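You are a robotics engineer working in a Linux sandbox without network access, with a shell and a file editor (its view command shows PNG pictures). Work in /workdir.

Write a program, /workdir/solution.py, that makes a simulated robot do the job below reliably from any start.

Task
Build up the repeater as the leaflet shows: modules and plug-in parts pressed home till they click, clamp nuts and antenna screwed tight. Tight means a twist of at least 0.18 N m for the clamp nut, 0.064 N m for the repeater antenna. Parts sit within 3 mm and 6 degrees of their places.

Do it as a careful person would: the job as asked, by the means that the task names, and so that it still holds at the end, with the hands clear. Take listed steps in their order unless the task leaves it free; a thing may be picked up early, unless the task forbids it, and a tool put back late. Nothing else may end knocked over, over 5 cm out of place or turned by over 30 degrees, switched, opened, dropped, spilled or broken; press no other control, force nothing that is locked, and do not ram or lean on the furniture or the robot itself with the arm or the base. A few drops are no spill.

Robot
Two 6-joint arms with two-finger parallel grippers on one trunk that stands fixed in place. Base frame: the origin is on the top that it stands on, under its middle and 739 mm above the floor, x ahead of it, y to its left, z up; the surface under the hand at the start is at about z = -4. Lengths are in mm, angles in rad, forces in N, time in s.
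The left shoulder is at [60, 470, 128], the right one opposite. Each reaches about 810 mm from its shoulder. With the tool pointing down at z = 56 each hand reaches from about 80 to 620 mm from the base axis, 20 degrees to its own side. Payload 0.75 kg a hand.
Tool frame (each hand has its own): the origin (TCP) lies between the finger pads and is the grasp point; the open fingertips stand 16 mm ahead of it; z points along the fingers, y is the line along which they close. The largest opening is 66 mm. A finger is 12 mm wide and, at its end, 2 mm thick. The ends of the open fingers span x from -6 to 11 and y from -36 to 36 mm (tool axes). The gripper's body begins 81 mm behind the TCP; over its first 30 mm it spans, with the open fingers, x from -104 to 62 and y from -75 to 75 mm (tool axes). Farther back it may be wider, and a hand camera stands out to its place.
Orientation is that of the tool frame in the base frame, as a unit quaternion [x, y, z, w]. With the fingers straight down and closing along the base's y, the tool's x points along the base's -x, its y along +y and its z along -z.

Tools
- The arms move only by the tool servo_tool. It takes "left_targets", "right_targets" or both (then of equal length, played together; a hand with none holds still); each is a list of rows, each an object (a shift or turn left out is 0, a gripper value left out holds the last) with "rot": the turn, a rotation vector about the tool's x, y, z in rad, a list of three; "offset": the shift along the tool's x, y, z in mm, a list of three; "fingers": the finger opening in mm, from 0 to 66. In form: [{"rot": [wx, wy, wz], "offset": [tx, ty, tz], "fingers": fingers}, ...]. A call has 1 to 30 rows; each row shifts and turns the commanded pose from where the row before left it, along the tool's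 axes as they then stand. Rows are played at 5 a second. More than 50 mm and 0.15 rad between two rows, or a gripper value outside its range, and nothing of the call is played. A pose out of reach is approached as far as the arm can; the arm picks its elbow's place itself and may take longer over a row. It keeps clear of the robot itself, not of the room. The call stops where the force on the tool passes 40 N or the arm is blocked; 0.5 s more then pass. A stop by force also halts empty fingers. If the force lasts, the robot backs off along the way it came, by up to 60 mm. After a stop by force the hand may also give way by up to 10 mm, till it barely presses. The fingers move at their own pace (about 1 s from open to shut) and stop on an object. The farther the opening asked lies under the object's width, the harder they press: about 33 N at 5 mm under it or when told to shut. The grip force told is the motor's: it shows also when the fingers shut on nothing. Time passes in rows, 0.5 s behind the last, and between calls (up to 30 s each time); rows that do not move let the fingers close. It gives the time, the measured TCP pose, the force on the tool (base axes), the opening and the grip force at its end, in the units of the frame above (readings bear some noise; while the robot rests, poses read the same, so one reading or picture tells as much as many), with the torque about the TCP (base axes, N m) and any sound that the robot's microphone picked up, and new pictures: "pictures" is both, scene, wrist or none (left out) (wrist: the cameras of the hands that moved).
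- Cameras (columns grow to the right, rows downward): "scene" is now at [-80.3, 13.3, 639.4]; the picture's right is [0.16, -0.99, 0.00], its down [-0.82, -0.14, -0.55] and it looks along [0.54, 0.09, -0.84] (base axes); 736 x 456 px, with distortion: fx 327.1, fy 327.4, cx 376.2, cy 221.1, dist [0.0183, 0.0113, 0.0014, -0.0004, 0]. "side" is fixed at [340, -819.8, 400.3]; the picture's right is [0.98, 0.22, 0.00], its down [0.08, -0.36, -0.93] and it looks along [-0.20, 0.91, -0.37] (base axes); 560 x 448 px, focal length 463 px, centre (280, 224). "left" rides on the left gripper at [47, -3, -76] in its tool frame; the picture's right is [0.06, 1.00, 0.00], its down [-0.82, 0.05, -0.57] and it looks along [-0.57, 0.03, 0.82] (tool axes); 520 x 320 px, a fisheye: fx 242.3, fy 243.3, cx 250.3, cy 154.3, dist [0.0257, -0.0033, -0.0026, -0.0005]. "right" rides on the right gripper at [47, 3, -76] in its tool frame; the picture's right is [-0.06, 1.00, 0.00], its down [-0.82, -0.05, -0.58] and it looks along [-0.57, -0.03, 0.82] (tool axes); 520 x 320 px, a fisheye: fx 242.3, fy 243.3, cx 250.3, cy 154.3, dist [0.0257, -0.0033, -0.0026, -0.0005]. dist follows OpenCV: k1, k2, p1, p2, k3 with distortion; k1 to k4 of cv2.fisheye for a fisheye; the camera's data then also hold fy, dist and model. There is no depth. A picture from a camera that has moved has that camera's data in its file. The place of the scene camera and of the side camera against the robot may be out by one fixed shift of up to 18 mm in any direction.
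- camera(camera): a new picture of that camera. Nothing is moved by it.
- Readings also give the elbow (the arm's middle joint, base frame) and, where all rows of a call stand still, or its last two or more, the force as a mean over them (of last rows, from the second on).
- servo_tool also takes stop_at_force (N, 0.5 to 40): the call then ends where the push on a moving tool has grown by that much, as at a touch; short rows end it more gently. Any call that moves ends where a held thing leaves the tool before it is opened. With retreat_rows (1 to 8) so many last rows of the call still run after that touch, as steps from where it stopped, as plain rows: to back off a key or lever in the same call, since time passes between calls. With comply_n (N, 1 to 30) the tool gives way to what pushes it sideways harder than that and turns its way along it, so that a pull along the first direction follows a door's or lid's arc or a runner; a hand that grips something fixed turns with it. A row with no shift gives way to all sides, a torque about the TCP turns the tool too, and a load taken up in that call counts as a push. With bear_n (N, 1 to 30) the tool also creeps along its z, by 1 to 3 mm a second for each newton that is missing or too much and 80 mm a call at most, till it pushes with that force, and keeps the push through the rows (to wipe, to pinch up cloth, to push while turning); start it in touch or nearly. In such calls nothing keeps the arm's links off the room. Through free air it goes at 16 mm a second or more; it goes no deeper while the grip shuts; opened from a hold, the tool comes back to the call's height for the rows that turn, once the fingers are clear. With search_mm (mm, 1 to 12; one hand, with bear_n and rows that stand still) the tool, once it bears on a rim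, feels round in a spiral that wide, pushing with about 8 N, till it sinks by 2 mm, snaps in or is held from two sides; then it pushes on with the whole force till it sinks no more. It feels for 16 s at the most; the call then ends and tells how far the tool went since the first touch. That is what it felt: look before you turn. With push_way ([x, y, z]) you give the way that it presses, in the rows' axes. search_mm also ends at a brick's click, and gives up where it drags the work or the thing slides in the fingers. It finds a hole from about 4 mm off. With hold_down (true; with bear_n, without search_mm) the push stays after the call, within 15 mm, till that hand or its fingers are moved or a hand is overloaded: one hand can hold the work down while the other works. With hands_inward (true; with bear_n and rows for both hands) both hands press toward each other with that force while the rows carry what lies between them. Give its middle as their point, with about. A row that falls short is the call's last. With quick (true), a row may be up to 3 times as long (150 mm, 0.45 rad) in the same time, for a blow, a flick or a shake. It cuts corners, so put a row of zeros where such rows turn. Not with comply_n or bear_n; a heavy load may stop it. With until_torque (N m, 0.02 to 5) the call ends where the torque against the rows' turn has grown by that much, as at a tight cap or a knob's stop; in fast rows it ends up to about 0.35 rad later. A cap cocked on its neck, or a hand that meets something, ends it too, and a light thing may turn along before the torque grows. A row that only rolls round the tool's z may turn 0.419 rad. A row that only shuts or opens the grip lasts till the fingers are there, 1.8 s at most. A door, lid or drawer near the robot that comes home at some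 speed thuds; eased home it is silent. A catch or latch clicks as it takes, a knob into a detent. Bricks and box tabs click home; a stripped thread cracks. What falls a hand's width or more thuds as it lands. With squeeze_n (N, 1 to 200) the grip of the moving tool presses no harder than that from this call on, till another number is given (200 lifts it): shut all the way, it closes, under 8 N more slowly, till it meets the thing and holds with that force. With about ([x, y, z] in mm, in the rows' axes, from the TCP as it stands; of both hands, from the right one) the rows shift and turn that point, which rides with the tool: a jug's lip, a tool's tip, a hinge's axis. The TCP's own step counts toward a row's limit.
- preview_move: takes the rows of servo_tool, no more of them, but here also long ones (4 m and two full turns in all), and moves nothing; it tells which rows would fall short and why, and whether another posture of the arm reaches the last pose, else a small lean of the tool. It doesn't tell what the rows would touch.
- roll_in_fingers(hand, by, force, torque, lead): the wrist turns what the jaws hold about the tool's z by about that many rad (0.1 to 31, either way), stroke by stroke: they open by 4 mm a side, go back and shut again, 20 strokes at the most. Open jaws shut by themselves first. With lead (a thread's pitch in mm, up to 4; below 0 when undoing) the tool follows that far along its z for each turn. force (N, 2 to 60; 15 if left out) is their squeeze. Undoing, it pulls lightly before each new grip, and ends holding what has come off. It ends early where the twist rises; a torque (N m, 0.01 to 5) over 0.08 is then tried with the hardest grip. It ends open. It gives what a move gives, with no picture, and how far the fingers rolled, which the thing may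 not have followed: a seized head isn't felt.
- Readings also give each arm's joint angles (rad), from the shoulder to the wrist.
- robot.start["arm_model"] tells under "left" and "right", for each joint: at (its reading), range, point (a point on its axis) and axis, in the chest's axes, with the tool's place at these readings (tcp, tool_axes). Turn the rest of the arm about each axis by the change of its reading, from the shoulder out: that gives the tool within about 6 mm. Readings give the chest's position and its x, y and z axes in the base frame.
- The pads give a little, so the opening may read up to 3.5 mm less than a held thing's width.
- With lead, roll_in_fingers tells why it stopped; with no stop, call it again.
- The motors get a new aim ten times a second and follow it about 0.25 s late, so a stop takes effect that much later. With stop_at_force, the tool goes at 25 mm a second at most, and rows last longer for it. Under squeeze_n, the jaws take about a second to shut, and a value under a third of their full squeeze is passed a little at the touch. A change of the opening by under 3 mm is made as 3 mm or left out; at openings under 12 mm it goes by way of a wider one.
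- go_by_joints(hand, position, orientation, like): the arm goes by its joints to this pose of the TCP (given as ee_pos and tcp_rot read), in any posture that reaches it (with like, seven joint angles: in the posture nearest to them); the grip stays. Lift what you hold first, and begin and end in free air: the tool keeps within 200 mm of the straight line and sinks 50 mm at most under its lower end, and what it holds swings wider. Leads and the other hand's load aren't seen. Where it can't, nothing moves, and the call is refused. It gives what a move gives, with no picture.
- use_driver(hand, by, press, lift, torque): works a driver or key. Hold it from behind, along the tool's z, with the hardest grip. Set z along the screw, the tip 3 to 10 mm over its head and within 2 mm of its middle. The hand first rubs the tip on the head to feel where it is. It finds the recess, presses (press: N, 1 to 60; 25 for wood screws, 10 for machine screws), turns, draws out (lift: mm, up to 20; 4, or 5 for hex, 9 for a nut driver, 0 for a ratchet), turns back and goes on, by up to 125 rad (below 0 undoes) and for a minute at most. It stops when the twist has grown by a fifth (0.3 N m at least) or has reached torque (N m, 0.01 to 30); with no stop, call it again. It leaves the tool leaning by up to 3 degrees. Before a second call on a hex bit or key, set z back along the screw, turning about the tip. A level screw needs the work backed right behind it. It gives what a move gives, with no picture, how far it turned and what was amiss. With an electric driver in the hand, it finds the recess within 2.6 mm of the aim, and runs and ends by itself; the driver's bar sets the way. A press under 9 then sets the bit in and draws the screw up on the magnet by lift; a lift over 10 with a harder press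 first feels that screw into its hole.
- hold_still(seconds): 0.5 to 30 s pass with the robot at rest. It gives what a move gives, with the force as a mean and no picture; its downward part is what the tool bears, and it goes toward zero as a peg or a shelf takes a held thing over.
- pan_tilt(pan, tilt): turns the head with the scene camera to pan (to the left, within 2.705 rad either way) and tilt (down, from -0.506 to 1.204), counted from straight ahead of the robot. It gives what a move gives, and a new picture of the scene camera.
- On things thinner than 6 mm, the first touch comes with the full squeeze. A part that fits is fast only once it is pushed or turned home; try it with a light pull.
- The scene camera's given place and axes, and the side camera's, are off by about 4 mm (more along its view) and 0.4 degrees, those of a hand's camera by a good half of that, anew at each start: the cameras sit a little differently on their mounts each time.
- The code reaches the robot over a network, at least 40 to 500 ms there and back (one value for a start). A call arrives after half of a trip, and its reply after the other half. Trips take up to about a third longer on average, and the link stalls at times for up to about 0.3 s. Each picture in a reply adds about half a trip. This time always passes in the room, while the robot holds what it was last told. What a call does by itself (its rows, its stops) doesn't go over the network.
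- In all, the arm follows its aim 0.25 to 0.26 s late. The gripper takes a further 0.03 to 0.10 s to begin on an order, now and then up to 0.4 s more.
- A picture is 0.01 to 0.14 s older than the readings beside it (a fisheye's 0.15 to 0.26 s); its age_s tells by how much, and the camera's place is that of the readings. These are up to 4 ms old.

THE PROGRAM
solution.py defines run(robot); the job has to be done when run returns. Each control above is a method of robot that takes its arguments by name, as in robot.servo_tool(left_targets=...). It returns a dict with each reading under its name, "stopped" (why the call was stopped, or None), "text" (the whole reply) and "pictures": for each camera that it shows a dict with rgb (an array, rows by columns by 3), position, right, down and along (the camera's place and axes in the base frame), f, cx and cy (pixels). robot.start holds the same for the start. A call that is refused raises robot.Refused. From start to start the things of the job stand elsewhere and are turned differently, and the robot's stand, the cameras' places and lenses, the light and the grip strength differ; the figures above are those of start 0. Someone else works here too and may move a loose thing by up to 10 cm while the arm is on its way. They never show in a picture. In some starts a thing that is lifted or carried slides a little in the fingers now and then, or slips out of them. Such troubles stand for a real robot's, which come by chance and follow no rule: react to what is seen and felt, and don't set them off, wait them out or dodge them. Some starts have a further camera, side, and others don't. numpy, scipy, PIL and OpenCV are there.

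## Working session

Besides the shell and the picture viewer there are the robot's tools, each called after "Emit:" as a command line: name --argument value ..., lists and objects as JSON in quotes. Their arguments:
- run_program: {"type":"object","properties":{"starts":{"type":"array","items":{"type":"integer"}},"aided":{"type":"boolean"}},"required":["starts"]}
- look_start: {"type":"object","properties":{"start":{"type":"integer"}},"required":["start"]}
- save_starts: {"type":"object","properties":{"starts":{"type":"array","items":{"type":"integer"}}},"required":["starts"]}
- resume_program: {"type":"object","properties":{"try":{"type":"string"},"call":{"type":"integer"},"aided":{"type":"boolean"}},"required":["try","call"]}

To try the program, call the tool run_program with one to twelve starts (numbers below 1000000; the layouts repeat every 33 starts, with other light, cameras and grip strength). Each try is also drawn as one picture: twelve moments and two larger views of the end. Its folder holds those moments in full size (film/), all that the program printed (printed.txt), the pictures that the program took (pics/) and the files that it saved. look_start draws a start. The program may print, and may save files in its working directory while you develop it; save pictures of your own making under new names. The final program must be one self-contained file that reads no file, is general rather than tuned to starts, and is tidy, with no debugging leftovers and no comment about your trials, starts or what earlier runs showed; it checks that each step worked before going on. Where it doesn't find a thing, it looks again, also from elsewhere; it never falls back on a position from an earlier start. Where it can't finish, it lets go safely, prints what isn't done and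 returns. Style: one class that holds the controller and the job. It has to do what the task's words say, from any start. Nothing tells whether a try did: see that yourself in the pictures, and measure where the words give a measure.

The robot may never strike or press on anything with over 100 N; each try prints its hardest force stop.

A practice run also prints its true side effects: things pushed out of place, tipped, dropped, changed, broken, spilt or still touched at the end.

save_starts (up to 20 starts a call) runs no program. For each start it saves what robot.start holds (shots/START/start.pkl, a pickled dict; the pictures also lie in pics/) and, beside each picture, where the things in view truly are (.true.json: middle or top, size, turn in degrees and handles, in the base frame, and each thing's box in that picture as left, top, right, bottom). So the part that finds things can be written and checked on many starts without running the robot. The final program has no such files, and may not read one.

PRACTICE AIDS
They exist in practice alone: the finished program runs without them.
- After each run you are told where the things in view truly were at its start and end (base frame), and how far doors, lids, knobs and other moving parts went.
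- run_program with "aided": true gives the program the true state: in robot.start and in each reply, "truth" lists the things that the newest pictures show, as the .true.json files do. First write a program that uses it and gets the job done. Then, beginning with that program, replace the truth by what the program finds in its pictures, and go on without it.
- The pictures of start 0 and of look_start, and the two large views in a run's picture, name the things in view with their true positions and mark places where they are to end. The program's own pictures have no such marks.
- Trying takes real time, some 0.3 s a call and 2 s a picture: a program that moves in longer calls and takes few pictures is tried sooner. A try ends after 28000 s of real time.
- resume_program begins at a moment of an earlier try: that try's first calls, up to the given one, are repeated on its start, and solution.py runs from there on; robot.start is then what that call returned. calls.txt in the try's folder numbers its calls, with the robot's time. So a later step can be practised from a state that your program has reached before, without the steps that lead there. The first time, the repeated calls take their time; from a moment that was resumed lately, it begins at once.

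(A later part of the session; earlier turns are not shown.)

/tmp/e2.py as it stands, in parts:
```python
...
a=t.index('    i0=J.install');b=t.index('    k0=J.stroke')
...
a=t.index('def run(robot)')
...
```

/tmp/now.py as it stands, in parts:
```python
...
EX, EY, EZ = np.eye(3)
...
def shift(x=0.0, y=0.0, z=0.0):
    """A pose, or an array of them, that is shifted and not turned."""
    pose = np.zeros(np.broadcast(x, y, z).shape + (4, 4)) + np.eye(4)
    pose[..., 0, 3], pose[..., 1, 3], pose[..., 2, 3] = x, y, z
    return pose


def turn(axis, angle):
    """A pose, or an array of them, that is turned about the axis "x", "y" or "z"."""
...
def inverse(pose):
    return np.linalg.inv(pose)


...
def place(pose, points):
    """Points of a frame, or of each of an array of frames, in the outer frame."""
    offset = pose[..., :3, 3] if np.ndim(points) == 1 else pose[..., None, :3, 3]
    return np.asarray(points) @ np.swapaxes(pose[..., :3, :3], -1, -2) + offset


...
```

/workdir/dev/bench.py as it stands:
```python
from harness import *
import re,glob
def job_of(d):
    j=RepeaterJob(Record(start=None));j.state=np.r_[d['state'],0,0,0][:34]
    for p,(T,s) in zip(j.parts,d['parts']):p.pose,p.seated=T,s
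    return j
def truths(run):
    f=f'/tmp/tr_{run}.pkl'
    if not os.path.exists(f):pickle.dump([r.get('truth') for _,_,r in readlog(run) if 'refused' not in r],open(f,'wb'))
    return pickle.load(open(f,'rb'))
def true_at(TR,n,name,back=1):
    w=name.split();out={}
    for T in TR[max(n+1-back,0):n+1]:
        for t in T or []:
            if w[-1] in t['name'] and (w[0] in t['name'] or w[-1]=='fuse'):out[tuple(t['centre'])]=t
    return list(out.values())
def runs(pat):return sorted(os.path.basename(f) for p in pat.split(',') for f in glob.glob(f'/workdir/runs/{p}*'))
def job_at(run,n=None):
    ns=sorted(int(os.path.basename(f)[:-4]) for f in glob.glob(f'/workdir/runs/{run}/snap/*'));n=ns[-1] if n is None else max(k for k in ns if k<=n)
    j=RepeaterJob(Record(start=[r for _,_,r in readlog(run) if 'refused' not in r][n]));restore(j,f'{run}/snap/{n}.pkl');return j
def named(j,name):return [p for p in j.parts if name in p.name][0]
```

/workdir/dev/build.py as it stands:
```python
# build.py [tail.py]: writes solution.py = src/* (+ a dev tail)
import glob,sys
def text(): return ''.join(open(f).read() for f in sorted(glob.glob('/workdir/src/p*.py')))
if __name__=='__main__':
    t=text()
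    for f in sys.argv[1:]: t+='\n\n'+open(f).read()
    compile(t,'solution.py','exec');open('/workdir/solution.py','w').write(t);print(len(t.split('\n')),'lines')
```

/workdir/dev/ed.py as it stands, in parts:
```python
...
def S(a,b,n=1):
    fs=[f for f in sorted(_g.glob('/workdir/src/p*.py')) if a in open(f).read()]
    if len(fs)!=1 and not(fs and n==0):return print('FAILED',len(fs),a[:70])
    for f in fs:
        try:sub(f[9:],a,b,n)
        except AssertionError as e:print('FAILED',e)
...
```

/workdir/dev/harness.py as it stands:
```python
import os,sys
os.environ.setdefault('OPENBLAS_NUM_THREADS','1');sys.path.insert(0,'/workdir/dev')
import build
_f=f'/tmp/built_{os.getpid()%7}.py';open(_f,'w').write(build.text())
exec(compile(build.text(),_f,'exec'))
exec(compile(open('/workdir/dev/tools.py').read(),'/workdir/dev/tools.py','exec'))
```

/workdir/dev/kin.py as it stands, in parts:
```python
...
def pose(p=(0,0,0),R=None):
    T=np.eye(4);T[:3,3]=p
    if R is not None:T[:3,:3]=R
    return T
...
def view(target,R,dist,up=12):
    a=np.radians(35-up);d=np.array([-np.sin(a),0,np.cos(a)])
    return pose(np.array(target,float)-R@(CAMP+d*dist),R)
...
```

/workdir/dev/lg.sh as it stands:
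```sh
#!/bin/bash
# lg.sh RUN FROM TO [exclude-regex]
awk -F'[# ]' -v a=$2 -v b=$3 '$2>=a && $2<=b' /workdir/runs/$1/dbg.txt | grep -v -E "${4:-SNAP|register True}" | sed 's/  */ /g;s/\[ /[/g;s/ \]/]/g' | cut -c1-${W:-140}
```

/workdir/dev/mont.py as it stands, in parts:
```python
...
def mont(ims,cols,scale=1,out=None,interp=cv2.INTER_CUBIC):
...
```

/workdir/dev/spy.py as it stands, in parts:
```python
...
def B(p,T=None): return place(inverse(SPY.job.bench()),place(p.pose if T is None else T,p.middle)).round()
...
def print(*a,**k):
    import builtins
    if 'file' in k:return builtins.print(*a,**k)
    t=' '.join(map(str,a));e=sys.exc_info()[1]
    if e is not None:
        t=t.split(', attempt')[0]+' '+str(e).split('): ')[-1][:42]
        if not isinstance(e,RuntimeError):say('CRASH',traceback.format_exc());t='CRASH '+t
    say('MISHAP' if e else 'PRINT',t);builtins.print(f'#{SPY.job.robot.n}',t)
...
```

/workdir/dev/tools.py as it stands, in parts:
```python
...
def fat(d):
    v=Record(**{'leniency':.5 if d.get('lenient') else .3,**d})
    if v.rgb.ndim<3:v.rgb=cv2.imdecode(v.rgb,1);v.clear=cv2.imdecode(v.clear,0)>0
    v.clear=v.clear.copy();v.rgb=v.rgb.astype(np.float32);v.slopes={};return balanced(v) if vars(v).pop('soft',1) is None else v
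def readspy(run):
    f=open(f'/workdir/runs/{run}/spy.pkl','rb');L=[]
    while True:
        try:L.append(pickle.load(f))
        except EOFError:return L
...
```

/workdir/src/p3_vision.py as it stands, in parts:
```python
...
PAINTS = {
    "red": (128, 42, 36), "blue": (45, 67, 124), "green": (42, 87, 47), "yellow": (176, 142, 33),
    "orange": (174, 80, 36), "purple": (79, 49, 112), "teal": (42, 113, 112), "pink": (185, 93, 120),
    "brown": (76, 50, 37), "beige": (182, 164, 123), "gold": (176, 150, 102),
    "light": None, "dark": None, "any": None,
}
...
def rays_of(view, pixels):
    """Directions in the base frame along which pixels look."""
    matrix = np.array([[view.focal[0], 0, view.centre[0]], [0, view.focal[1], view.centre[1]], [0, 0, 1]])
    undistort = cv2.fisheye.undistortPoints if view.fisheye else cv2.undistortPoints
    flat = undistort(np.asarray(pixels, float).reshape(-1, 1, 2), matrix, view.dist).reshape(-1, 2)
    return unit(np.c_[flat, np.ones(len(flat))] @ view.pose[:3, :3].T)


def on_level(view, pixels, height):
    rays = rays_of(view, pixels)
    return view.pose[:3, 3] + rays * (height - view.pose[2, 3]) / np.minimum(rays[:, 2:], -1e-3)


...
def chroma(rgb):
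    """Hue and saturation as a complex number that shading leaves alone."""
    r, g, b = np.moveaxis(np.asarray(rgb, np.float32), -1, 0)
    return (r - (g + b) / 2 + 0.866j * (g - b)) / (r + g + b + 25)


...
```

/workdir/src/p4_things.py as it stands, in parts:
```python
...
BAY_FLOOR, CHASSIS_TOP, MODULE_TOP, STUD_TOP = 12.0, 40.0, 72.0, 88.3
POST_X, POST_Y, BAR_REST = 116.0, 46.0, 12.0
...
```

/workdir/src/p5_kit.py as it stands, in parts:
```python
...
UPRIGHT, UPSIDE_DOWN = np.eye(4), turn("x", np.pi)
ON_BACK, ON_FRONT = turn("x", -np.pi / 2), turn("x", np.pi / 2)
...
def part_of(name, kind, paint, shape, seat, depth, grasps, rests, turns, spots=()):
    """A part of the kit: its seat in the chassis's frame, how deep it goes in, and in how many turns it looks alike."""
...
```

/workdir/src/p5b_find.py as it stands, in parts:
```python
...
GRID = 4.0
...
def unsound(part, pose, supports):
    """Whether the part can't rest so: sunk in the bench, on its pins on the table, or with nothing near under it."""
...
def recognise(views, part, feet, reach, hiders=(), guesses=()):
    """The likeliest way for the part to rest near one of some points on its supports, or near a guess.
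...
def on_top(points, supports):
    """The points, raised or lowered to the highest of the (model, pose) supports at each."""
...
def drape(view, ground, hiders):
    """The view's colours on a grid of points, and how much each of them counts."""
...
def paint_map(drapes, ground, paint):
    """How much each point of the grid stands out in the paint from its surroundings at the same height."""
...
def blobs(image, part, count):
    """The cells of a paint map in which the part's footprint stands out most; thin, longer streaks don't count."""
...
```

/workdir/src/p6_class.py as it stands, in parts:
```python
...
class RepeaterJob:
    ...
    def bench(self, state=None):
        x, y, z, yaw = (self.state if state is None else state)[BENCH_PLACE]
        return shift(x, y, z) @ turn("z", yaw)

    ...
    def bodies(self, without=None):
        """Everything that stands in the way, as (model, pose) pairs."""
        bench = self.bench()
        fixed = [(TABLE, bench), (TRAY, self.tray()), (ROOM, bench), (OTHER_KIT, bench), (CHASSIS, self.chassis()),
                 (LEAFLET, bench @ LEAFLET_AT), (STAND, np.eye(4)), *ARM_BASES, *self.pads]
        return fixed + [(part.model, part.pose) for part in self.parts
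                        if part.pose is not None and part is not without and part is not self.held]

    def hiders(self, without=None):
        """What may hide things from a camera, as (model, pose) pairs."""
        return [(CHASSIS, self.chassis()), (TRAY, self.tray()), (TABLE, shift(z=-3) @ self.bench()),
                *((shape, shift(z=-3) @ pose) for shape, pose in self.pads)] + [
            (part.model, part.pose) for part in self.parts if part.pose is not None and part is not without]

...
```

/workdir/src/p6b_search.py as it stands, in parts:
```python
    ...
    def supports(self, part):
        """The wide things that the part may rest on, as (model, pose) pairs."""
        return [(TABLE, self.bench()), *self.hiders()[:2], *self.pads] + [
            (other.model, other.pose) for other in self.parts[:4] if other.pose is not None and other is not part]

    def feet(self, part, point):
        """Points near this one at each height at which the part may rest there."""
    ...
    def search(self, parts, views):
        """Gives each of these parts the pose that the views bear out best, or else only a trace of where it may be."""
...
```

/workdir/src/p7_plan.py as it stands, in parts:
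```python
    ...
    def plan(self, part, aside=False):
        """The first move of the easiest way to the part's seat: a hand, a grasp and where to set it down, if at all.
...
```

```bash
cd /workdir && sed -n '13,35p;67,71p;83,98p;202,274p' src/p3_vision.py | grep -v '^$'
```

```text
def make_view(picture):
    """A picture with its lens and the camera's pose as the robot reads it."""
    left, _, right = np.linalg.svd(np.stack([picture[k] for k in ("right", "down", "along")], 1))
    rgb, fisheye = np.asarray(picture["rgb"], np.float32), picture.get("model") == "fisheye"
    v, u = np.indices(rgb.shape[:2])
    return balanced(Record(
        rgb=rgb, pose=pose_of(picture["position"], left @ right),
        focal=np.array([picture["f"], picture.get("fy", picture["f"])]), centre=np.array([picture["cx"], picture["cy"]]),
        dist=np.array(picture.get("dist", np.zeros(5)), float), fisheye=fisheye, slopes={}, leniency=0.3,
        clear=np.hypot(u - picture["cx"], v - picture["cy"]) * fisheye < 1.09 * picture["f"]))
def balanced(view):
    """Takes the colour cast out of a view, by the grey things on the bench."""
    pixels = np.argwhere(view.clear[::6, ::6])[:, ::-1] * 6
    colours = view.rgb[pixels[:, 1], pixels[:, 0]]
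    colours = colours[(rays_of(view, pixels)[:, 2] < -0.5) & (abs(chroma(colours)) < 0.11)
                      & (colours.min(1) > 65) & (colours.max(1) < 250)]
    cast = np.median(colours / colours.mean(1, keepdims=True), 0) if len(colours) > 40 else 1
    view.rgb = cv2.GaussianBlur(view.rgb / cast, (0, 0), 0.7)
    return view
def on_level(view, pixels, height):
    rays = rays_of(view, pixels)
    return view.pose[:3, 3] + rays * (height - view.pose[2, 3]) / np.minimum(rays[:, 2:], -1e-3)
def chroma(rgb):
    """Hue and saturation as a complex number that shading leaves alone."""
    r, g, b = np.moveaxis(np.asarray(rgb, np.float32), -1, 0)
    return (r - (g + b) / 2 + 0.866j * (g - b)) / (r + g + b + 25)
def likeness(rgb, paint):
    """Is about one higher on the paint than beside it."""
    if PAINTS[paint] is None:
        return np.log(rgb.mean(-1) + 12) * (-3 if paint == "dark" else 3)
    ratio = chroma(rgb) / chroma(PAINTS[paint])
    return np.clip(1.3 * (ratio.real - 2 * np.maximum(abs(ratio.imag) - 0.1, 0)), 0, 1.2)
# ---------------------------------------------------------------- models
def outline(sight):
    """The edge samples of a model that a view shows, and how they move with the model."""
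    view, edges = sight.view, sight.model.edges
    pose = inverse(sight.camera) @ sight.pose
    eye = inverse(pose)[:3, 3]
    gaze = unit(edges[:, :3] - eye)
    front, back = dot(gaze, edges[:, 6:9]), dot(gaze, edges[:, 9:12])
    flat = dot(edges[:, 6:9], edges[:, 9:12]) < -0.9
    shown = (front <= np.where(flat, -0.2, 0)) & (back >= 0)
    edges, gaze = edges[shown], gaze[shown]
    outward = unit(np.cross(gaze, edges[:, 3:6]))
    own = edges[:, :3] + outward * edges[:, 12:13]
    points = place(pose, own)
    pixels = project(view, points)
    keep = lookup(view.clear, pixels) & ~hidden(eye, own, sight.model.screens, 0.15, False)
    whole = edges[keep, 13].sum()
    keep[keep] = unhidden(sight.camera[:3, 3], place(sight.pose, own[keep]), sight.hiders)
    edges, points, pixels = edges[keep], points[keep], pixels[keep]
    flow = np.stack([project(view, points + 0.01 * axis) - pixels for axis in np.eye(3)], -1) / 0.01
    tangent = np.einsum("nij,nj->ni", flow, edges[:, 3:6] @ pose[:3, :3].T)
    flow = np.concatenate([flow, np.cross((points - pose[:3, 3])[:, None], flow)], -1)
    return Record(pixels=pixels, normals=unit(np.c_[-tangent[:, 1], tangent[:, 0]]), flow=flow,
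                  weights=np.minimum(norm(tangent) * edges[:, 13] / 4, 1) * edges[:, 15],
                  paints=edges[:, 14].astype(int), unhidden=edges[:, 13].sum() / (whole + 1e-9))
def find_edges(view, line, reach):
    """How far along its normal each sample's edge lies in the picture, and how clear it is."""
    span = int(np.ceil(reach.max())) + 4
    steps = np.arange(-span, span + 0.1, 0.5)
    colours = sample(view.rgb, line.pixels[:, None] + line.normals[:, None] * steps[:, None])
    fall = np.zeros(colours.shape[:2])
    for index in np.unique(line.paints):
        level = likeness(colours[line.paints == index], PAINT_NAMES[index])
        drop = level[:, :-6] - level[:, 6:]
        fall[line.paints == index, 3:-3] = abs(drop) if PAINT_NAMES[index] == "any" else drop
    change = norm(np.log((colours[:, :-6] + 12) / (colours[:, 6:] + 12)))
    fall[:, 3:-3] = np.maximum(fall[:, 3:-3], view.leniency * np.tanh(2.5 * change))
    peak = (fall >= np.roll(fall, 1, 1)) & (fall >= np.roll(fall, -1, 1)) & (abs(steps) <= reach[:, None])
    merit = np.where(peak, np.tanh(1.5 * fall) * np.exp(-0.7 * (steps / reach[:, None]) ** 2), 0)
    rows = np.arange(len(merit))
    best = np.clip(merit.argmax(1), 6, len(steps) - 7)
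    near = colours[rows[:, None], best[:, None] + np.arange(-6, 7)]
    level = dot(near, (near[:, 3] - near[:, 9])[:, None])
    slope = level[:, :-2] - level[:, 2:]
    top = slope[:, 2:-2].argmax(1) + 2
    before, at, after = (slope[rows, top + k] for k in (-1, 0, 1))
    fine = np.clip(0.5 * (before - after) / np.minimum(before - 2 * at + after, -1e-6), -1, 1)
    clarity = np.clip((fall[rows, best] - 0.12) / 0.35, 0, 1) * (merit[rows, best] > 0)
    return steps[best] + 0.5 * (top - 5 + fine), clarity
def edge_field(view, paint):
    """For each pixel the direction in which the paint ends nearby, as a complex number."""
    if paint not in view.slopes:
        level = cv2.GaussianBlur(likeness(view.rgb, paint).astype(np.float32), (0, 0), 1.3)
        slope = -(cv2.Sobel(level, -1, 1, 0) + 1j * cv2.Sobel(level, -1, 0, 1))
        view.slopes[paint] = (slope / np.hypot(abs(slope), 0.7) * view.clear).astype(np.complex64)
    return view.slopes[paint]
def agreement(view, line, shifts, skip):
    """How much of an outline lies on edges after each shift of its samples, of which some are skipped."""
    pixels, normals, weights, paints = (a[::skip] for a in (line.pixels, line.normals, line.weights, line.paints))
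    score, pixels = np.zeros(len(shifts)), pixels + shifts
    for index in np.unique(paints):
        some = paints == index
        slope = lookup(edge_field(view, PAINT_NAMES[index]), pixels[:, some]) * (normals[some] @ [1, -1j])
        along = abs(slope.real) if PAINT_NAMES[index] == "any" else slope.real
        score += np.maximum(along - abs(slope.imag), 0) @ weights[some] * skip
    return score
```

```bash
cd /workdir/dev && cat > t61.py <<'EOF'
# t61.py RUN n: warm map
from bench import *
run=sys.argv[1];ims=[]
E=[e for e in readspy(run) if e[0]=='search']
for n in sys.argv[2:]:
    d=[d for _,k,d in E if k==int(n)][0];j=job_of(d);V=[fat(v) for v in d['views']];p=named(j,'right clamp');p.pose=None
    x, y = np.meshgrid(np.arange(-600, 720, GRID), np.arange(-420, 360, GRID))
    ground = on_top(place(j.bench(), np.dstack([x, y, 0 * x])), j.supports(p))
    drapes=[drape(v,ground+8*EZ,j.bodies()[1:]) for v in V]
    w=chroma(PAINTS['beige']);w/=abs(w)
    tot=0;tiers=np.rint(ground[..., 2] - ground[..., 2].min())
    for c,wt in drapes:
        level=np.float32((chroma(c)/w).real*20)
        i,k=int((420-72)/4),int((600+428)/4)
        print(wt[i,k].round(2),level[i-1:i+2,k-1:k+2].mean().round(2),level[i-3:i+4,k+6:k+9].mean().round(2),level[i-3:i+4,k+6:k+9].std().round(2),level[i+8:i+14,k-12:k-6].mean().round(2),c[i,k].round(),c[i,k+7].round())
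        for tier, limit in itertools.product(np.unique(tiers), (np.inf, 1, 0.5)):
            some = np.float32((tiers == tier) & (wt > 0) & (abs(level) < limit))
            level -= (tiers == tier) * cv2.blur(level * some, (31, 31)) / (cv2.blur(some, (31, 31)) + 1e-4)
        tot+=wt*np.clip(1.8-14*abs(chroma(c)),0,1)*np.clip(level,0,1.5)
    m=tot/(sum(w for _,w in drapes)+.01)
    ims+=[np.uint8(np.clip(a[::-1],0,1)*255) for a in (paint_map(drapes,ground,'light'),m)]
    print([ (int(x[i,k]),int(y[i,k])) for i,k in blobs(m,p,12)])
mont([cv2.resize(i,None,fx=2,fy=2) for i in ims],2,1,'/workdir/v/a.png')
EOF
python t61.py 029_start255 21 359
```

```text
0.0 0.72 -0.1 0.03 0.02 [159. 151. 143.] [124. 125. 127.]
0.54 0.48 0.58 0.08 0.09 [117. 112. 103.] [15. 14. 12.]
0.0 0.43 -0.1 0.01 0.05 [178. 172. 170.] [173. 174. 176.]
0.27 0.95 -0.06 0.03 0.13 [168. 154. 133.] [156. 157. 158.]
0.0 1.15 1.09 0.06 0.9 [147. 132. 117.] [33. 30. 26.]
0.61 0.76 -0.1 0.04 0.07 [141. 132. 120.] [151. 152. 153.]
0.0 0.67 0.82 1.3 0.61 [164. 155. 155.] [126. 126. 124.]
0.0 0.26 0.73 0.38 0.79 [182. 176. 180.] [42. 40. 36.]
0.0 1.02 1.31 0.89 0.11 [130. 115. 113.] [168. 155. 148.]
0.0 -0.13 -0.14 0.03 0.1 [141. 142. 144.] [146. 147. 150.]
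0.0 0.56 0.76 0.13 0.56 [25. 24. 23.] [24. 25. 22.]
0.0 -0.4 -0.4 0.02 -0.38 [125. 128. 134.] [124. 127. 133.]
[(404, 160), (400, -136), (432, -64), (136, -188), (240, 160), (432, -212), (452, 160), (72, 104), (324, 184), (240, 132), (296, -116), (152, 96)]
0.0 0.14 -0.13 0.03 0.02 [83. 85. 81.] [124. 127. 128.]
0.56 0.49 -0.08 0.03 0.4 [145. 141. 130.] [150. 151. 153.]
0.0 0.87 0.03 0.11 -0.02 [39. 35. 28.] [0. 0. 0.]
0.0 -0.15 -0.07 0.03 0.16 [140. 142. 145.] [161. 160. 163.]
0.59 0.8 -0.03 0.22 0.06 [211. 201. 185.] [161. 163. 165.]
0.0 0.41 0.48 0.24 0.66 [62. 60. 57.] [62. 60. 57.]
0.0 -0.05 -0.11 0.07 0.05 [129. 130. 131.] [134. 136. 136.]
0.0 0.75 0.72 0.11 0.65 [21. 21. 18.] [21. 22. 18.]
0.0 -0.07 -0.11 0.05 -0.27 [104. 106. 105.] [ 99. 102. 102.]
[(432, -64), (-48, -16), (400, 156), (-104, -24), (484, 64), (152, -180), (144, 120), (356, -420), (120, -48), (272, -208), (52, -32), (144, 88)]
```

View /workdir/v/a.png

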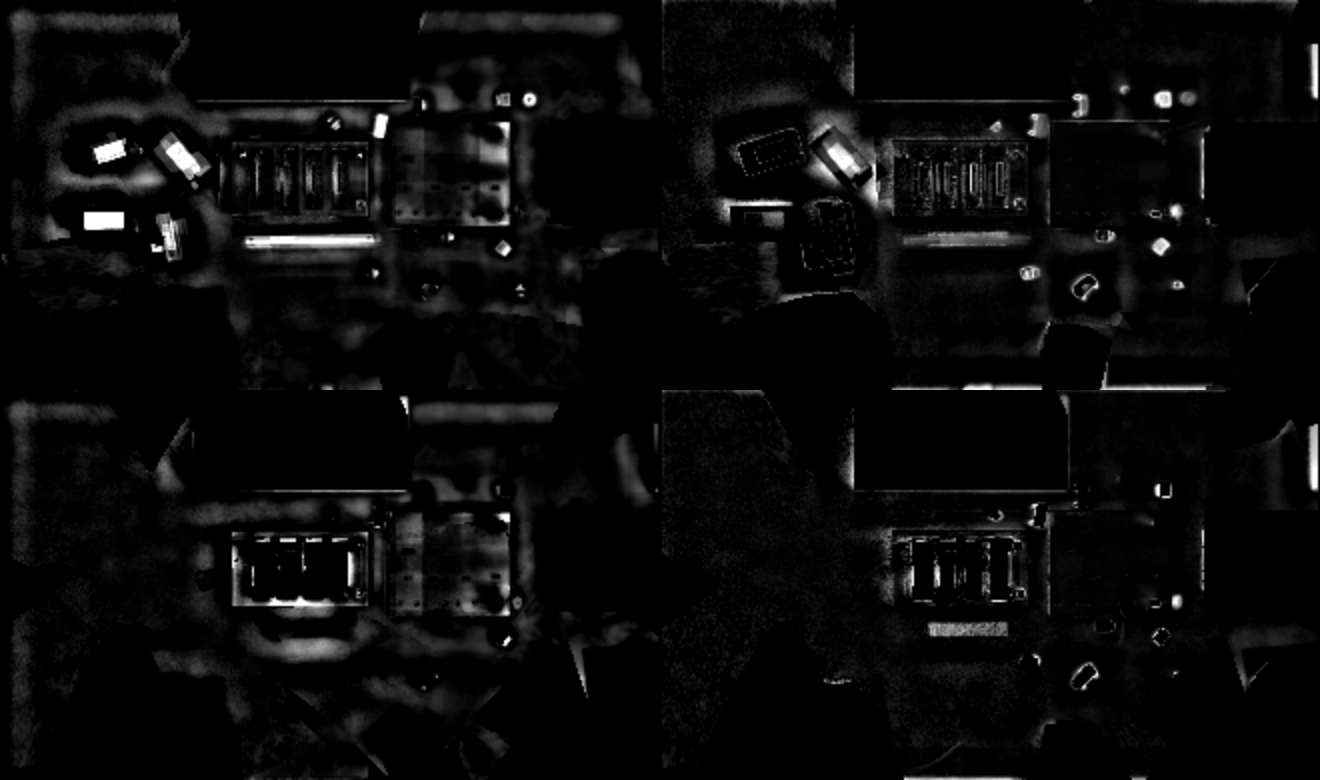

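```bash
cd /workdir && rm -rf src_bak_ctx10 && cp -r src src_bak_ctx10 && cd dev && python - <<'EOF'
from ed import *
S('''"light": None, "dark": None, "any": None,''','''"light": None, "dark": None, "any": None, "warm": None,''')
S('''    if PAINTS[paint] is None:
        return np.log(rgb''','''    if paint == "warm":
        return 2 * (chroma(rgb) / chroma(PAINTS["beige"])).real
    if PAINTS[paint] is None:
        return np.log(rgb''')
S('''def on_level(view, pixels, height):
    rays = rays_of(view, pixels)
    return view.pose[:3, 3] + rays * (height - view.pose[2, 3]) / np.minimum(rays[:, 2:], -1e-3)


''','')
S('''    return part_of(name, "nut", "light", shape, (x, POST_Y, MODULE_TOP + 10), STUD_TOP - MODULE_TOP - 10, grasps,
                   [UPRIGHT, UPSIDE_DOWN, ON_BACK], 24)
''','''    part = part_of(name, "nut", "light", shape, (x, POST_Y, MODULE_TOP + 10), STUD_TOP - MODULE_TOP - 10, grasps,
                   [UPRIGHT, UPSIDE_DOWN, ON_BACK, turn("x", 0.75), turn("x", -0.75)], 24)
    part.rests, part.stands = part.rests[:3], part.rests[3:]
    # Bare metal is light only where it mirrors a lamp.
    part.tints.append("warm")
    return part
''')
S("stands=[], holder=None,","tints=[paint], stands=[], holder=None,")
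S('''                cells = [(i, j) for i, j in (*hints, *blobs(paint_map(drapes, ground, part.paint), part, 24))
''','''                image = sum(paint_map(drapes, ground, tint) for tint in part.tints)
                cells = [(i, j) for i, j in (*hints, *blobs(image, part, 24))
''')
EOF
python -c "
from harness import *
print(chroma(PAINTS['beige']),abs(chroma(PAINTS['beige'])))"
cat > t62.py <<'EOF'
# t62.py RUN name n...: replay a search with others as logged (final state of first search)
from bench import *
import harness
c0=recognise;tried=[]
def rec(views,part,*a):
    r=c0(views,part,*a);tried.append(r);return r
harness.recognise=rec
run,name=sys.argv[1:3];E=readspy(run);E=list(E)
for n in sys.argv[3:]:
    k=[k for k,e in enumerate(E) if e[0]=='search' and e[1]==int(n)][0];d=E[k][2];j=job_of(E[k+1][2]);j.state=d['state'];j.pads=job_at(run,int(n)+1).pads
    p=named(j,name);p.pose=None;tried.clear();t=time.time();j.search([p],[fat(v) for v in d['views']]);B=inverse(j.bench())
    print(n,f'{time.time()-t:.0f}s',' '.join(f'{r.belief*100:.0f}'+'*'*(r.pose is p.pose)+(f'@{place(B@r.pose,p.middle).round()}{(B@r.pose)[:3,2].round(1)}' if r.belief>.55 or k<2 else '') for k,r in enumerate(tried)),flush=True)
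EOF
python t62.py 029_start255 'right clamp' 21 336 359 392
```

```text
(0.077935226+0.0718745j) 0.106018126
21 7s 61*@[-308.  -90.   14.][0.7 0.2 0.7] 43@[-317.  -90.   14.][-0.6 -0.2  0.7] 45 47 29 28 34 33 47 53 33 0 12 52 20 25 56@[-253.  -98.   45.][-1.  -0.1  0. ] 57@[-257. -118.   46.][-0.   0.7  0.7] 23 36 50 49 24 0 30 0 41 46 28 9 49 58@[-277.  -46.   13.][ 0.3 -1.   0. ] 72@[-381.  -72.   46.][-0.2 -0.8  0.6] 29 40 22 7 40 46 48 16 31
336 4s 34@[201. 346.  12.][ 0.3 -1.  -0. ] 38@[195. 342.  13.][0.5 0.4 0.7] 43 57@[ -67. -125.   22.][1. 0. 0.] 52 53 44 42 41 31 51 28 60@[-127.   72.   52.][ 0.2 -1.   0. ] 19 81*@[390. -94.  30.][-0. -1. -0.]
359 1s 36@[  87. -117.   14.][-0.7 -0.   0.7] 54@[  84. -121.   22.][-1.  -0.1 -0. ] 92*@[429. -64.  13.][0.7 0.  0.7]
392 1s 35@[205. 332.  14.][0.4 0.6 0.7] 36@[201. 342.  13.][ 0.3 -1.   0. ] 93*@[429. -64.  14.][0.7 0.  0.7]
```

```bash
cd /workdir/dev && sed -i "s/r=c0(views,part,\*a);tried.append(r)/r=c0(views,part,*a);r.foot=a[0][0];tried.append(r)/; s/if r.belief>.55 or k<2 else/+f's{r.sought.sum():.0f}' if r.belief>.55 or norm(place(B,r.foot)[:2]-(430,-64))<15 else/" t62.py && python t62.py 029_start255 'right clamp' 21 336 359 392; sed -n '/^def rod/,/^def hidden/p' ../src/p3_vision.py
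```

```text
21 8s 61*@[-308.  -90.   14.][0.7 0.2 0.7]s13 43 45@[430. -66.  14.][0.6 0.2 0.7]s17 47@[421. -69.  13.][0.6 0.2 0.7]s13 29 28 34 33 47 53 33 0 12 52 20 25 56@[-253.  -98.   45.][-1.  -0.1  0. ]s19 57@[-257. -118.   46.][-0.   0.7  0.7]s20 23 36 50 49 24 0 30 0 41 46 28 9 49 58@[-277.  -46.   13.][ 0.3 -1.   0. ]s15 72@[-381.  -72.   46.][-0.2 -0.8  0.6]s16 29 40 22 7 40 46 48 16 31
336 4s 34 38 43 57@[ -67. -125.   22.][1. 0. 0.]s15 52 53 44@[422. -52.  14.][0.7 0.  0.7]s17 42@[425. -58.  14.][0.5 0.4 0.7]s13 41 31 51 28 60@[-127.   72.   52.][ 0.2 -1.   0. ]s15 19 81*@[390. -94.  30.][-0. -1. -0.]s5
359 1s 36 54 92*@[429. -64.  13.][0.7 0.  0.7]s17
392 1s 35 36 93*@[429. -64.  14.][0.7 0.  0.7]s18
def rod(diameters, levels, paint, x=0.0, y=0.0):
    """An upright round body with these diameters at these levels."""
    diameters, centres = np.broadcast_to(diameters, len(levels)), np.array([(x, y, z) for z in levels], float)
    edges = [np.vstack([strokes(*centres[ends], 0 * EX, 0 * EX, paint, spacing=2) for ends in ([0, -1], [-1, 0])])]
    edges[0][:, 12] = np.interp(edges[0][:, 2], levels, diameters) / 2
    for end, facing in ((-1, 1), (0, -1)):
        near = disc(centres[end], diameters[end], paint, facing * EY).edges
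        near[:, 9:12] = unit(near[:, :3] - centres[end])
        far = np.c_[near[:, :3], -near[:, 3:6], near[:, 9:12], near[:, 6:9], near[:, 12:]]
        edges += [near, far]
    halves = np.outer(diameters[1:] + diameters[:-1], EX + EY) / 4
    return Record(edges=np.vstack(edges), boxes=list(np.stack([centres[:-1] - halves, centres[1:] + halves], 1)[::-1]))


def hidden(eye, points, boxes, margin, inside):
```

```bash
cd /workdir/dev && python - <<'EOF'
from ed import *
S('''        result.belief *= 0.5 if unsound(part, result.pose, hiders) else 1
''','''        result.belief *= 0.5 if unsound(part, result.pose, hiders) else min(0.3 + result.sought.sum() / 13, 1)
''')
EOF
cat > t63.py <<'EOF'
from bench import *
run='029_start255'
for tag,n,d in readspy(run):
    if n in (338,395) and tag=='inspect':
        j=job_of(d);p=named(j,'right clamp');v=fat(d['view']);T=j.bench()@shift(429,-64,0)@turn('z',np.pi/2)@p.stands[0];p.pose=T
        r=recognise([v],p,j.feet(p,place(T,p.middle)),14,j.hiders(p),[T]);B=inverse(j.bench())
        print(n,r.belief,r.share,r.sure,place(B@r.pose,p.middle).round(),(B@r.pose)[:3,2].round(2))
        if n==395:
            j=job_at(run,395);p=named(j,'right clamp');p.pose=r.pose;j.held=None;m=j.plan(p);print(m and (m.hand,m.cost,m.stop is None,(p.pose@m.grasp)[:3,2].round(2)))
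EOF
python t63.py
```

```text
(no output)
```

```bash
cd /workdir; W=200 dev/lg.sh 029_start251 740 915 'SNAP|register True|SEARCH|found ' | awk '!/ grip /' | head -90
```

```text
#742 1944 miss [1.7 4.7 6.8 -0.4 -0.7 0.2] [-5.1 -14.1 7.4] out aim [0. 0.] lag [1.3 2.8 0.3]
#747 1952 SLID 0.71/47 [0.2 1.7 4.8 -0.2 -0.6 0.]
#747 1952 miss [0. 2.8 3.4 1.5 -0.6 0.6] [-1.6 -6.6 8.6] IN aim [0. 0.] lag [0.4 3.6 0.9]
#748 1954 push right 13 [-0.1 0.2 3.3] [-6.1 -8.7 18.]
#749 1956 servo_tool: None | heard: snap
#749 1956 push right 18 [-0.2 0.7 -0.6] [-2.5 -0.5 25.6]
#751 1959 fingers 22 -> 22.0 off [0.1 0.2 0.1] moved [0.1 -0.3 -0.] 0.1
#752 1962 check_seat 0.97/32 [-0.3 -0.2 0.4 -3.3 -1.2 1.]
#752 1962 DONE plan key
#752 1962 BEGIN antenna
#753 1968 inspect antenna right 0.81 False [391. 91. 46.] [-0. 0.1 1.] [0.97]
#755 1979 inspect antenna right 0.82 True [390. 89. 46.] [-0. 0. 1.] [0.96, 0.97]
#755 1979 PLAN antenna right w12 c0.1 g0.0 -15>-15 seat
#757 1988 approach 0.88/33 [272.8 137.9 -46.2 0.1 0.3 104.8]
#760 1993 fingers 0 -> 12.6 off [-2.5 -0. 0.3] moved [-0. 0. -0.4] 33.4
#766 2007 miss [-1.1 0.6 6.3 0. -0.3 0.1] [3.1 5.5 6.3] out aim [0. 0.] lag [-1.2 0.3 4.7]
#771 2015 miss [1. -0.4 7.9 -0.3 0.1 -0.1] [2.6 4.2 1.7] out aim [0.5 0.] lag [0.2 0.2 3.2]
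#776 2022 miss [-1. -0.3 8.6 -0.5 -0. -0.2] [2.3 3.4 3.4] out aim [-1. -1.] lag [-0.6 1.2 4.5]
#781 2030 miss [0.4 0.4 9.4 0.2 -0.1 0.] [3.1 6.1 3.6] out aim [1. 1.] lag [-0.3 0.3 4.3]
#786 2039 miss [2. 0.5 8.6 -0.3 0.5 -0.1] [1.9 3.3 3.3] out aim [1.8 1.2] lag [-0. -0.1 4.6]
#791 2046 miss [-1. -0.4 7.6 -0. -0.2 -0.2] [2. 3.6 3.6] out aim [-1.8 -1.5] lag [0.3 1.2 3.1]
#796 2053 miss [-3.4 -2.5 10.3 -0. 0.3 -0.] [-1.2 -2.4 0.2] out aim [-2.2 -1.5] lag [-1.1 -0.5 6.]
#801 2062 miss [0.5 3.6 10.5 0.2 0.4 -0.1] [-2.2 -4.2 0.8] out aim [0.8 1.8] lag [0.1 1.7 5.7]
#806 2069 miss [-0.7 -2.2 10.1 0. 0.2 -0.] [-2.1 -3.9 0.7] out aim [-0.2 -1.8] lag [-0.2 0.6 5.8]
#811 2078 miss [4.1 3. 7.2 -0.2 -0.5 -0.3] [3.4 5.5 3.6] out aim [2. 2.] lag [0.8 1.7 2.6]
#816 2086 miss [-3. -0.9 7.9 0.1 -0. -0.] [1.7 3.3 3.8] out aim [-2.8 -0.8] lag [0.1 0.8 3.8]
#821 2094 miss [0.4 2. 6.7 -0.3 0.2 -0.2] [0.9 2. 1.3] out aim [0.5 1.8] lag [0.6 1.9 2.1]
#826 2102 miss [2.2 0.7 9.2 0.4 0.1 0.2] [0.7 1.3 2.3] out aim [3. 1.5] lag [0. 0.8 4.4]
#831 2110 miss [1. -2. 8.3 0.1 0. 0.1] [2. 3.6 3.8] out aim [0.8 -1.5] lag [0.3 0.2 3.9]
#833 2113 MISHAP antenna it does not go in
#834 2114 CALL lay_down
#839 2126 fingers 25 -> 25.2 off [-0.1 -0.8 0.8] moved [0.5 -0.2 0.] 0.0
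#841 2131 inspect antenna right 0.97 True [355. -217. 7.] [0. -1. 0.] [0.97]
#841 2131 PLAN antenna right w12 c1.7 g0.0 -30>60 seat
#843 2139 approach 0.92/46 [279.2 -175.3 -43.3 -74.2 -62.9 61.9]
#846 2145 fingers 0 -> 12.6 off [-0.3 0.7 0.8] moved [-0.2 -0.4 -0.2] 33.4
#849 2156 SLID 0.83/46 [-0.5 3.7 -17.3 2.1 -0.2 -0.]
#853 2163 miss [0.7 -1.4 0.9 -0.2 -0. 0.1] [0. 0.1 3.1] IN aim [0. 0.] lag [0.6 -1. -0.3]
#856 2167 fingers 17 -> 17.3 off [-0.2 -0.2 -0.2] moved [-0.1 -0. -0.1] 0.1
#857 2170 check_seat 0.32/45 [0.1 -4.3 4.7 -2.4 -0.9 -0.]
#857 2170 MISHAP antenna it does not stand in its seat
#859 2176 inspect antenna right 0.38 True [108. -45. 47.] [0. -1. 0.] [0.41]
#860 2184 inspect antenna right 0.34 True [109. -30. 47.] [0. -1. -0.] [0.36, 0.36]
#867 2219 inspect antenna left 0.42 True [104. -31. 47.] [-0. -1. -0.] [0.45]
#871 2238 inspect antenna right 0.33 True [107. -23. 46.] [0. -1. 0.] [0.48, 0.26]
#873 2250 inspect antenna right 0.44 True [307. -437. 8.] [-0. -1. -0.] [0.44]
#874 2256 inspect antenna right 0.30 True [304. -434. 8.] [-0. -1. -0.] [0.39, 0.2]
#874 2256 CALL survey
#891 2336 inspect antenna left 0.45 True [-102. 1. 47.] [-0. -1. 0.] [0.47]
#892 2343 inspect antenna left 0.43 True [-93. -14. 46.] [0. -1. -0.] [0.83, 0.48]
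#893 2352 inspect antenna left 0.52 True [-318. -216. 8.] [-0. -1. -0.] [0.52]
#894 2355 inspect antenna left 0.46 True [-317. -218. 6.] [-0. -1. 0.] [0.51, 0.4]
#896 2364 inspect antenna left 0.48 True [-317. -216. 4.] [0. -1. -0.] [0.53, 0.44, 0.44]
#897 2377 inspect antenna left 0.84 True [49. -8. 99.] [0. -0.8 0.6] [0.9]
#897 2377 PLAN antenna left w12 c0.9 g0.6 14>-45 seat
#899 2387 approach 0.72/37 [-68.4 4.9 21.4 -16.7 73.4 156.3]
#902 2392 fingers 0 -> 0.0 off [-0.1 -1.7 1.] moved [-0.3 0.1 -1.1] 25.9
#902 2392 MISHAP antenna the fingers did not close on it
#904 2395 fingers 4 -> 4.0 off [-0.3 0.3 -1.2] moved [0.3 -0.2 0.6] 0.1
#906 2400 inspect antenna left 0.87 True [48. -9. 98.] [-0.2 0.7 0.6] [0.93]
#906 2400 PLAN antenna left w12 c1.5 g1.2 14>-45 seat
#907 2404 approach 0.69/35 [-68.4 4.7 20.4 -16.8 73.4 156.4]
#910 2410 fingers 0 -> 0.0 off [-0. -1.3 0.6] moved [-0.1 -0.1 -1.3] 23.2
#910 2410 MISHAP antenna the fingers did not close on it
#912 2412 fingers 4 -> 4.0 off [0.1 -0.1 0.] moved [0. 0. 0.] 0.1
#914 2417 inspect antenna left 0.83 True [48. -8. 97.] [-0.2 0.7 0.6] [0.91]
#914 2417 PLAN antenna left w12 c2.1 g1.8 14>-45 seat
#915 2421 approach 0.69/33 [-67.7 5. 19.3 -50. -11.9 -5.8]
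```

```bash
cd /workdir/dev; python cr.py 8 200 130+ 029_start251:antenna:761:776 029_start251:antenna:847:906; W=200 ./lg.sh 029_start251 760 772 'SNAP|register True|SEARCH|found ';W=200 ./lg.sh 029_start251 846 857 'SNAP|register True|SEARCH|found '
```

```text
25
#760 1993 fingers 0 -> 12.6 off [-2.5 -0. 0.3] moved [-0. 0. -0.4] 33.4
#761 1996 grip 0.83/50 [0. 0.7 0.7 1.7 -0.5 0.]
#762 2000 grip 0.84/50 [-0. 0.5 0.5 1.3 0. 0.]
#763 2002 grip 0.81/50 [0.1 0.6 0.2 1.2 0.1 0.]
#766 2007 grip 0.82/50 [0.2 0.6 0.4 1.1 -0.3 0.]
#766 2007 miss [-1.1 0.6 6.3 0. -0.3 0.1] [3.1 5.5 6.3] out aim [0. 0.] lag [-1.2 0.3 4.7]
#771 2015 grip 0.85/50 [-0. 0.4 0.6 1. -0.4 0.]
#771 2015 miss [1. -0.4 7.9 -0.3 0.1 -0.1] [2.6 4.2 1.7] out aim [0.5 0.] lag [0.2 0.2 3.2]
#846 2145 fingers 0 -> 12.6 off [-0.3 0.7 0.8] moved [-0.2 -0.4 -0.2] 33.4
#847 2147 grip 0.71/50 [0.1 -0.7 0.2 0.1 -0.2 0.]
#849 2156 SLID 0.83/46 [-0.5 3.7 -17.3 2.1 -0.2 -0.]
#850 2158 grip 0.83/46 [-0. 0. -0. -0.2 -0. -0.]
#853 2163 grip 0.79/46 [-0.1 0.2 -0.3 -0. 0.1 -0.]
#853 2163 miss [0.7 -1.4 0.9 -0.2 -0. 0.1] [0. 0.1 3.1] IN aim [0. 0.] lag [0.6 -1. -0.3]
#856 2167 fingers 17 -> 17.3 off [-0.2 -0.2 -0.2] moved [-0.1 -0. -0.1] 0.1
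#857 2170 check_seat 0.32/45 [0.1 -4.3 4.7 -2.4 -0.9 -0.]
#857 2170 MISHAP antenna it does not stand in its seat
```

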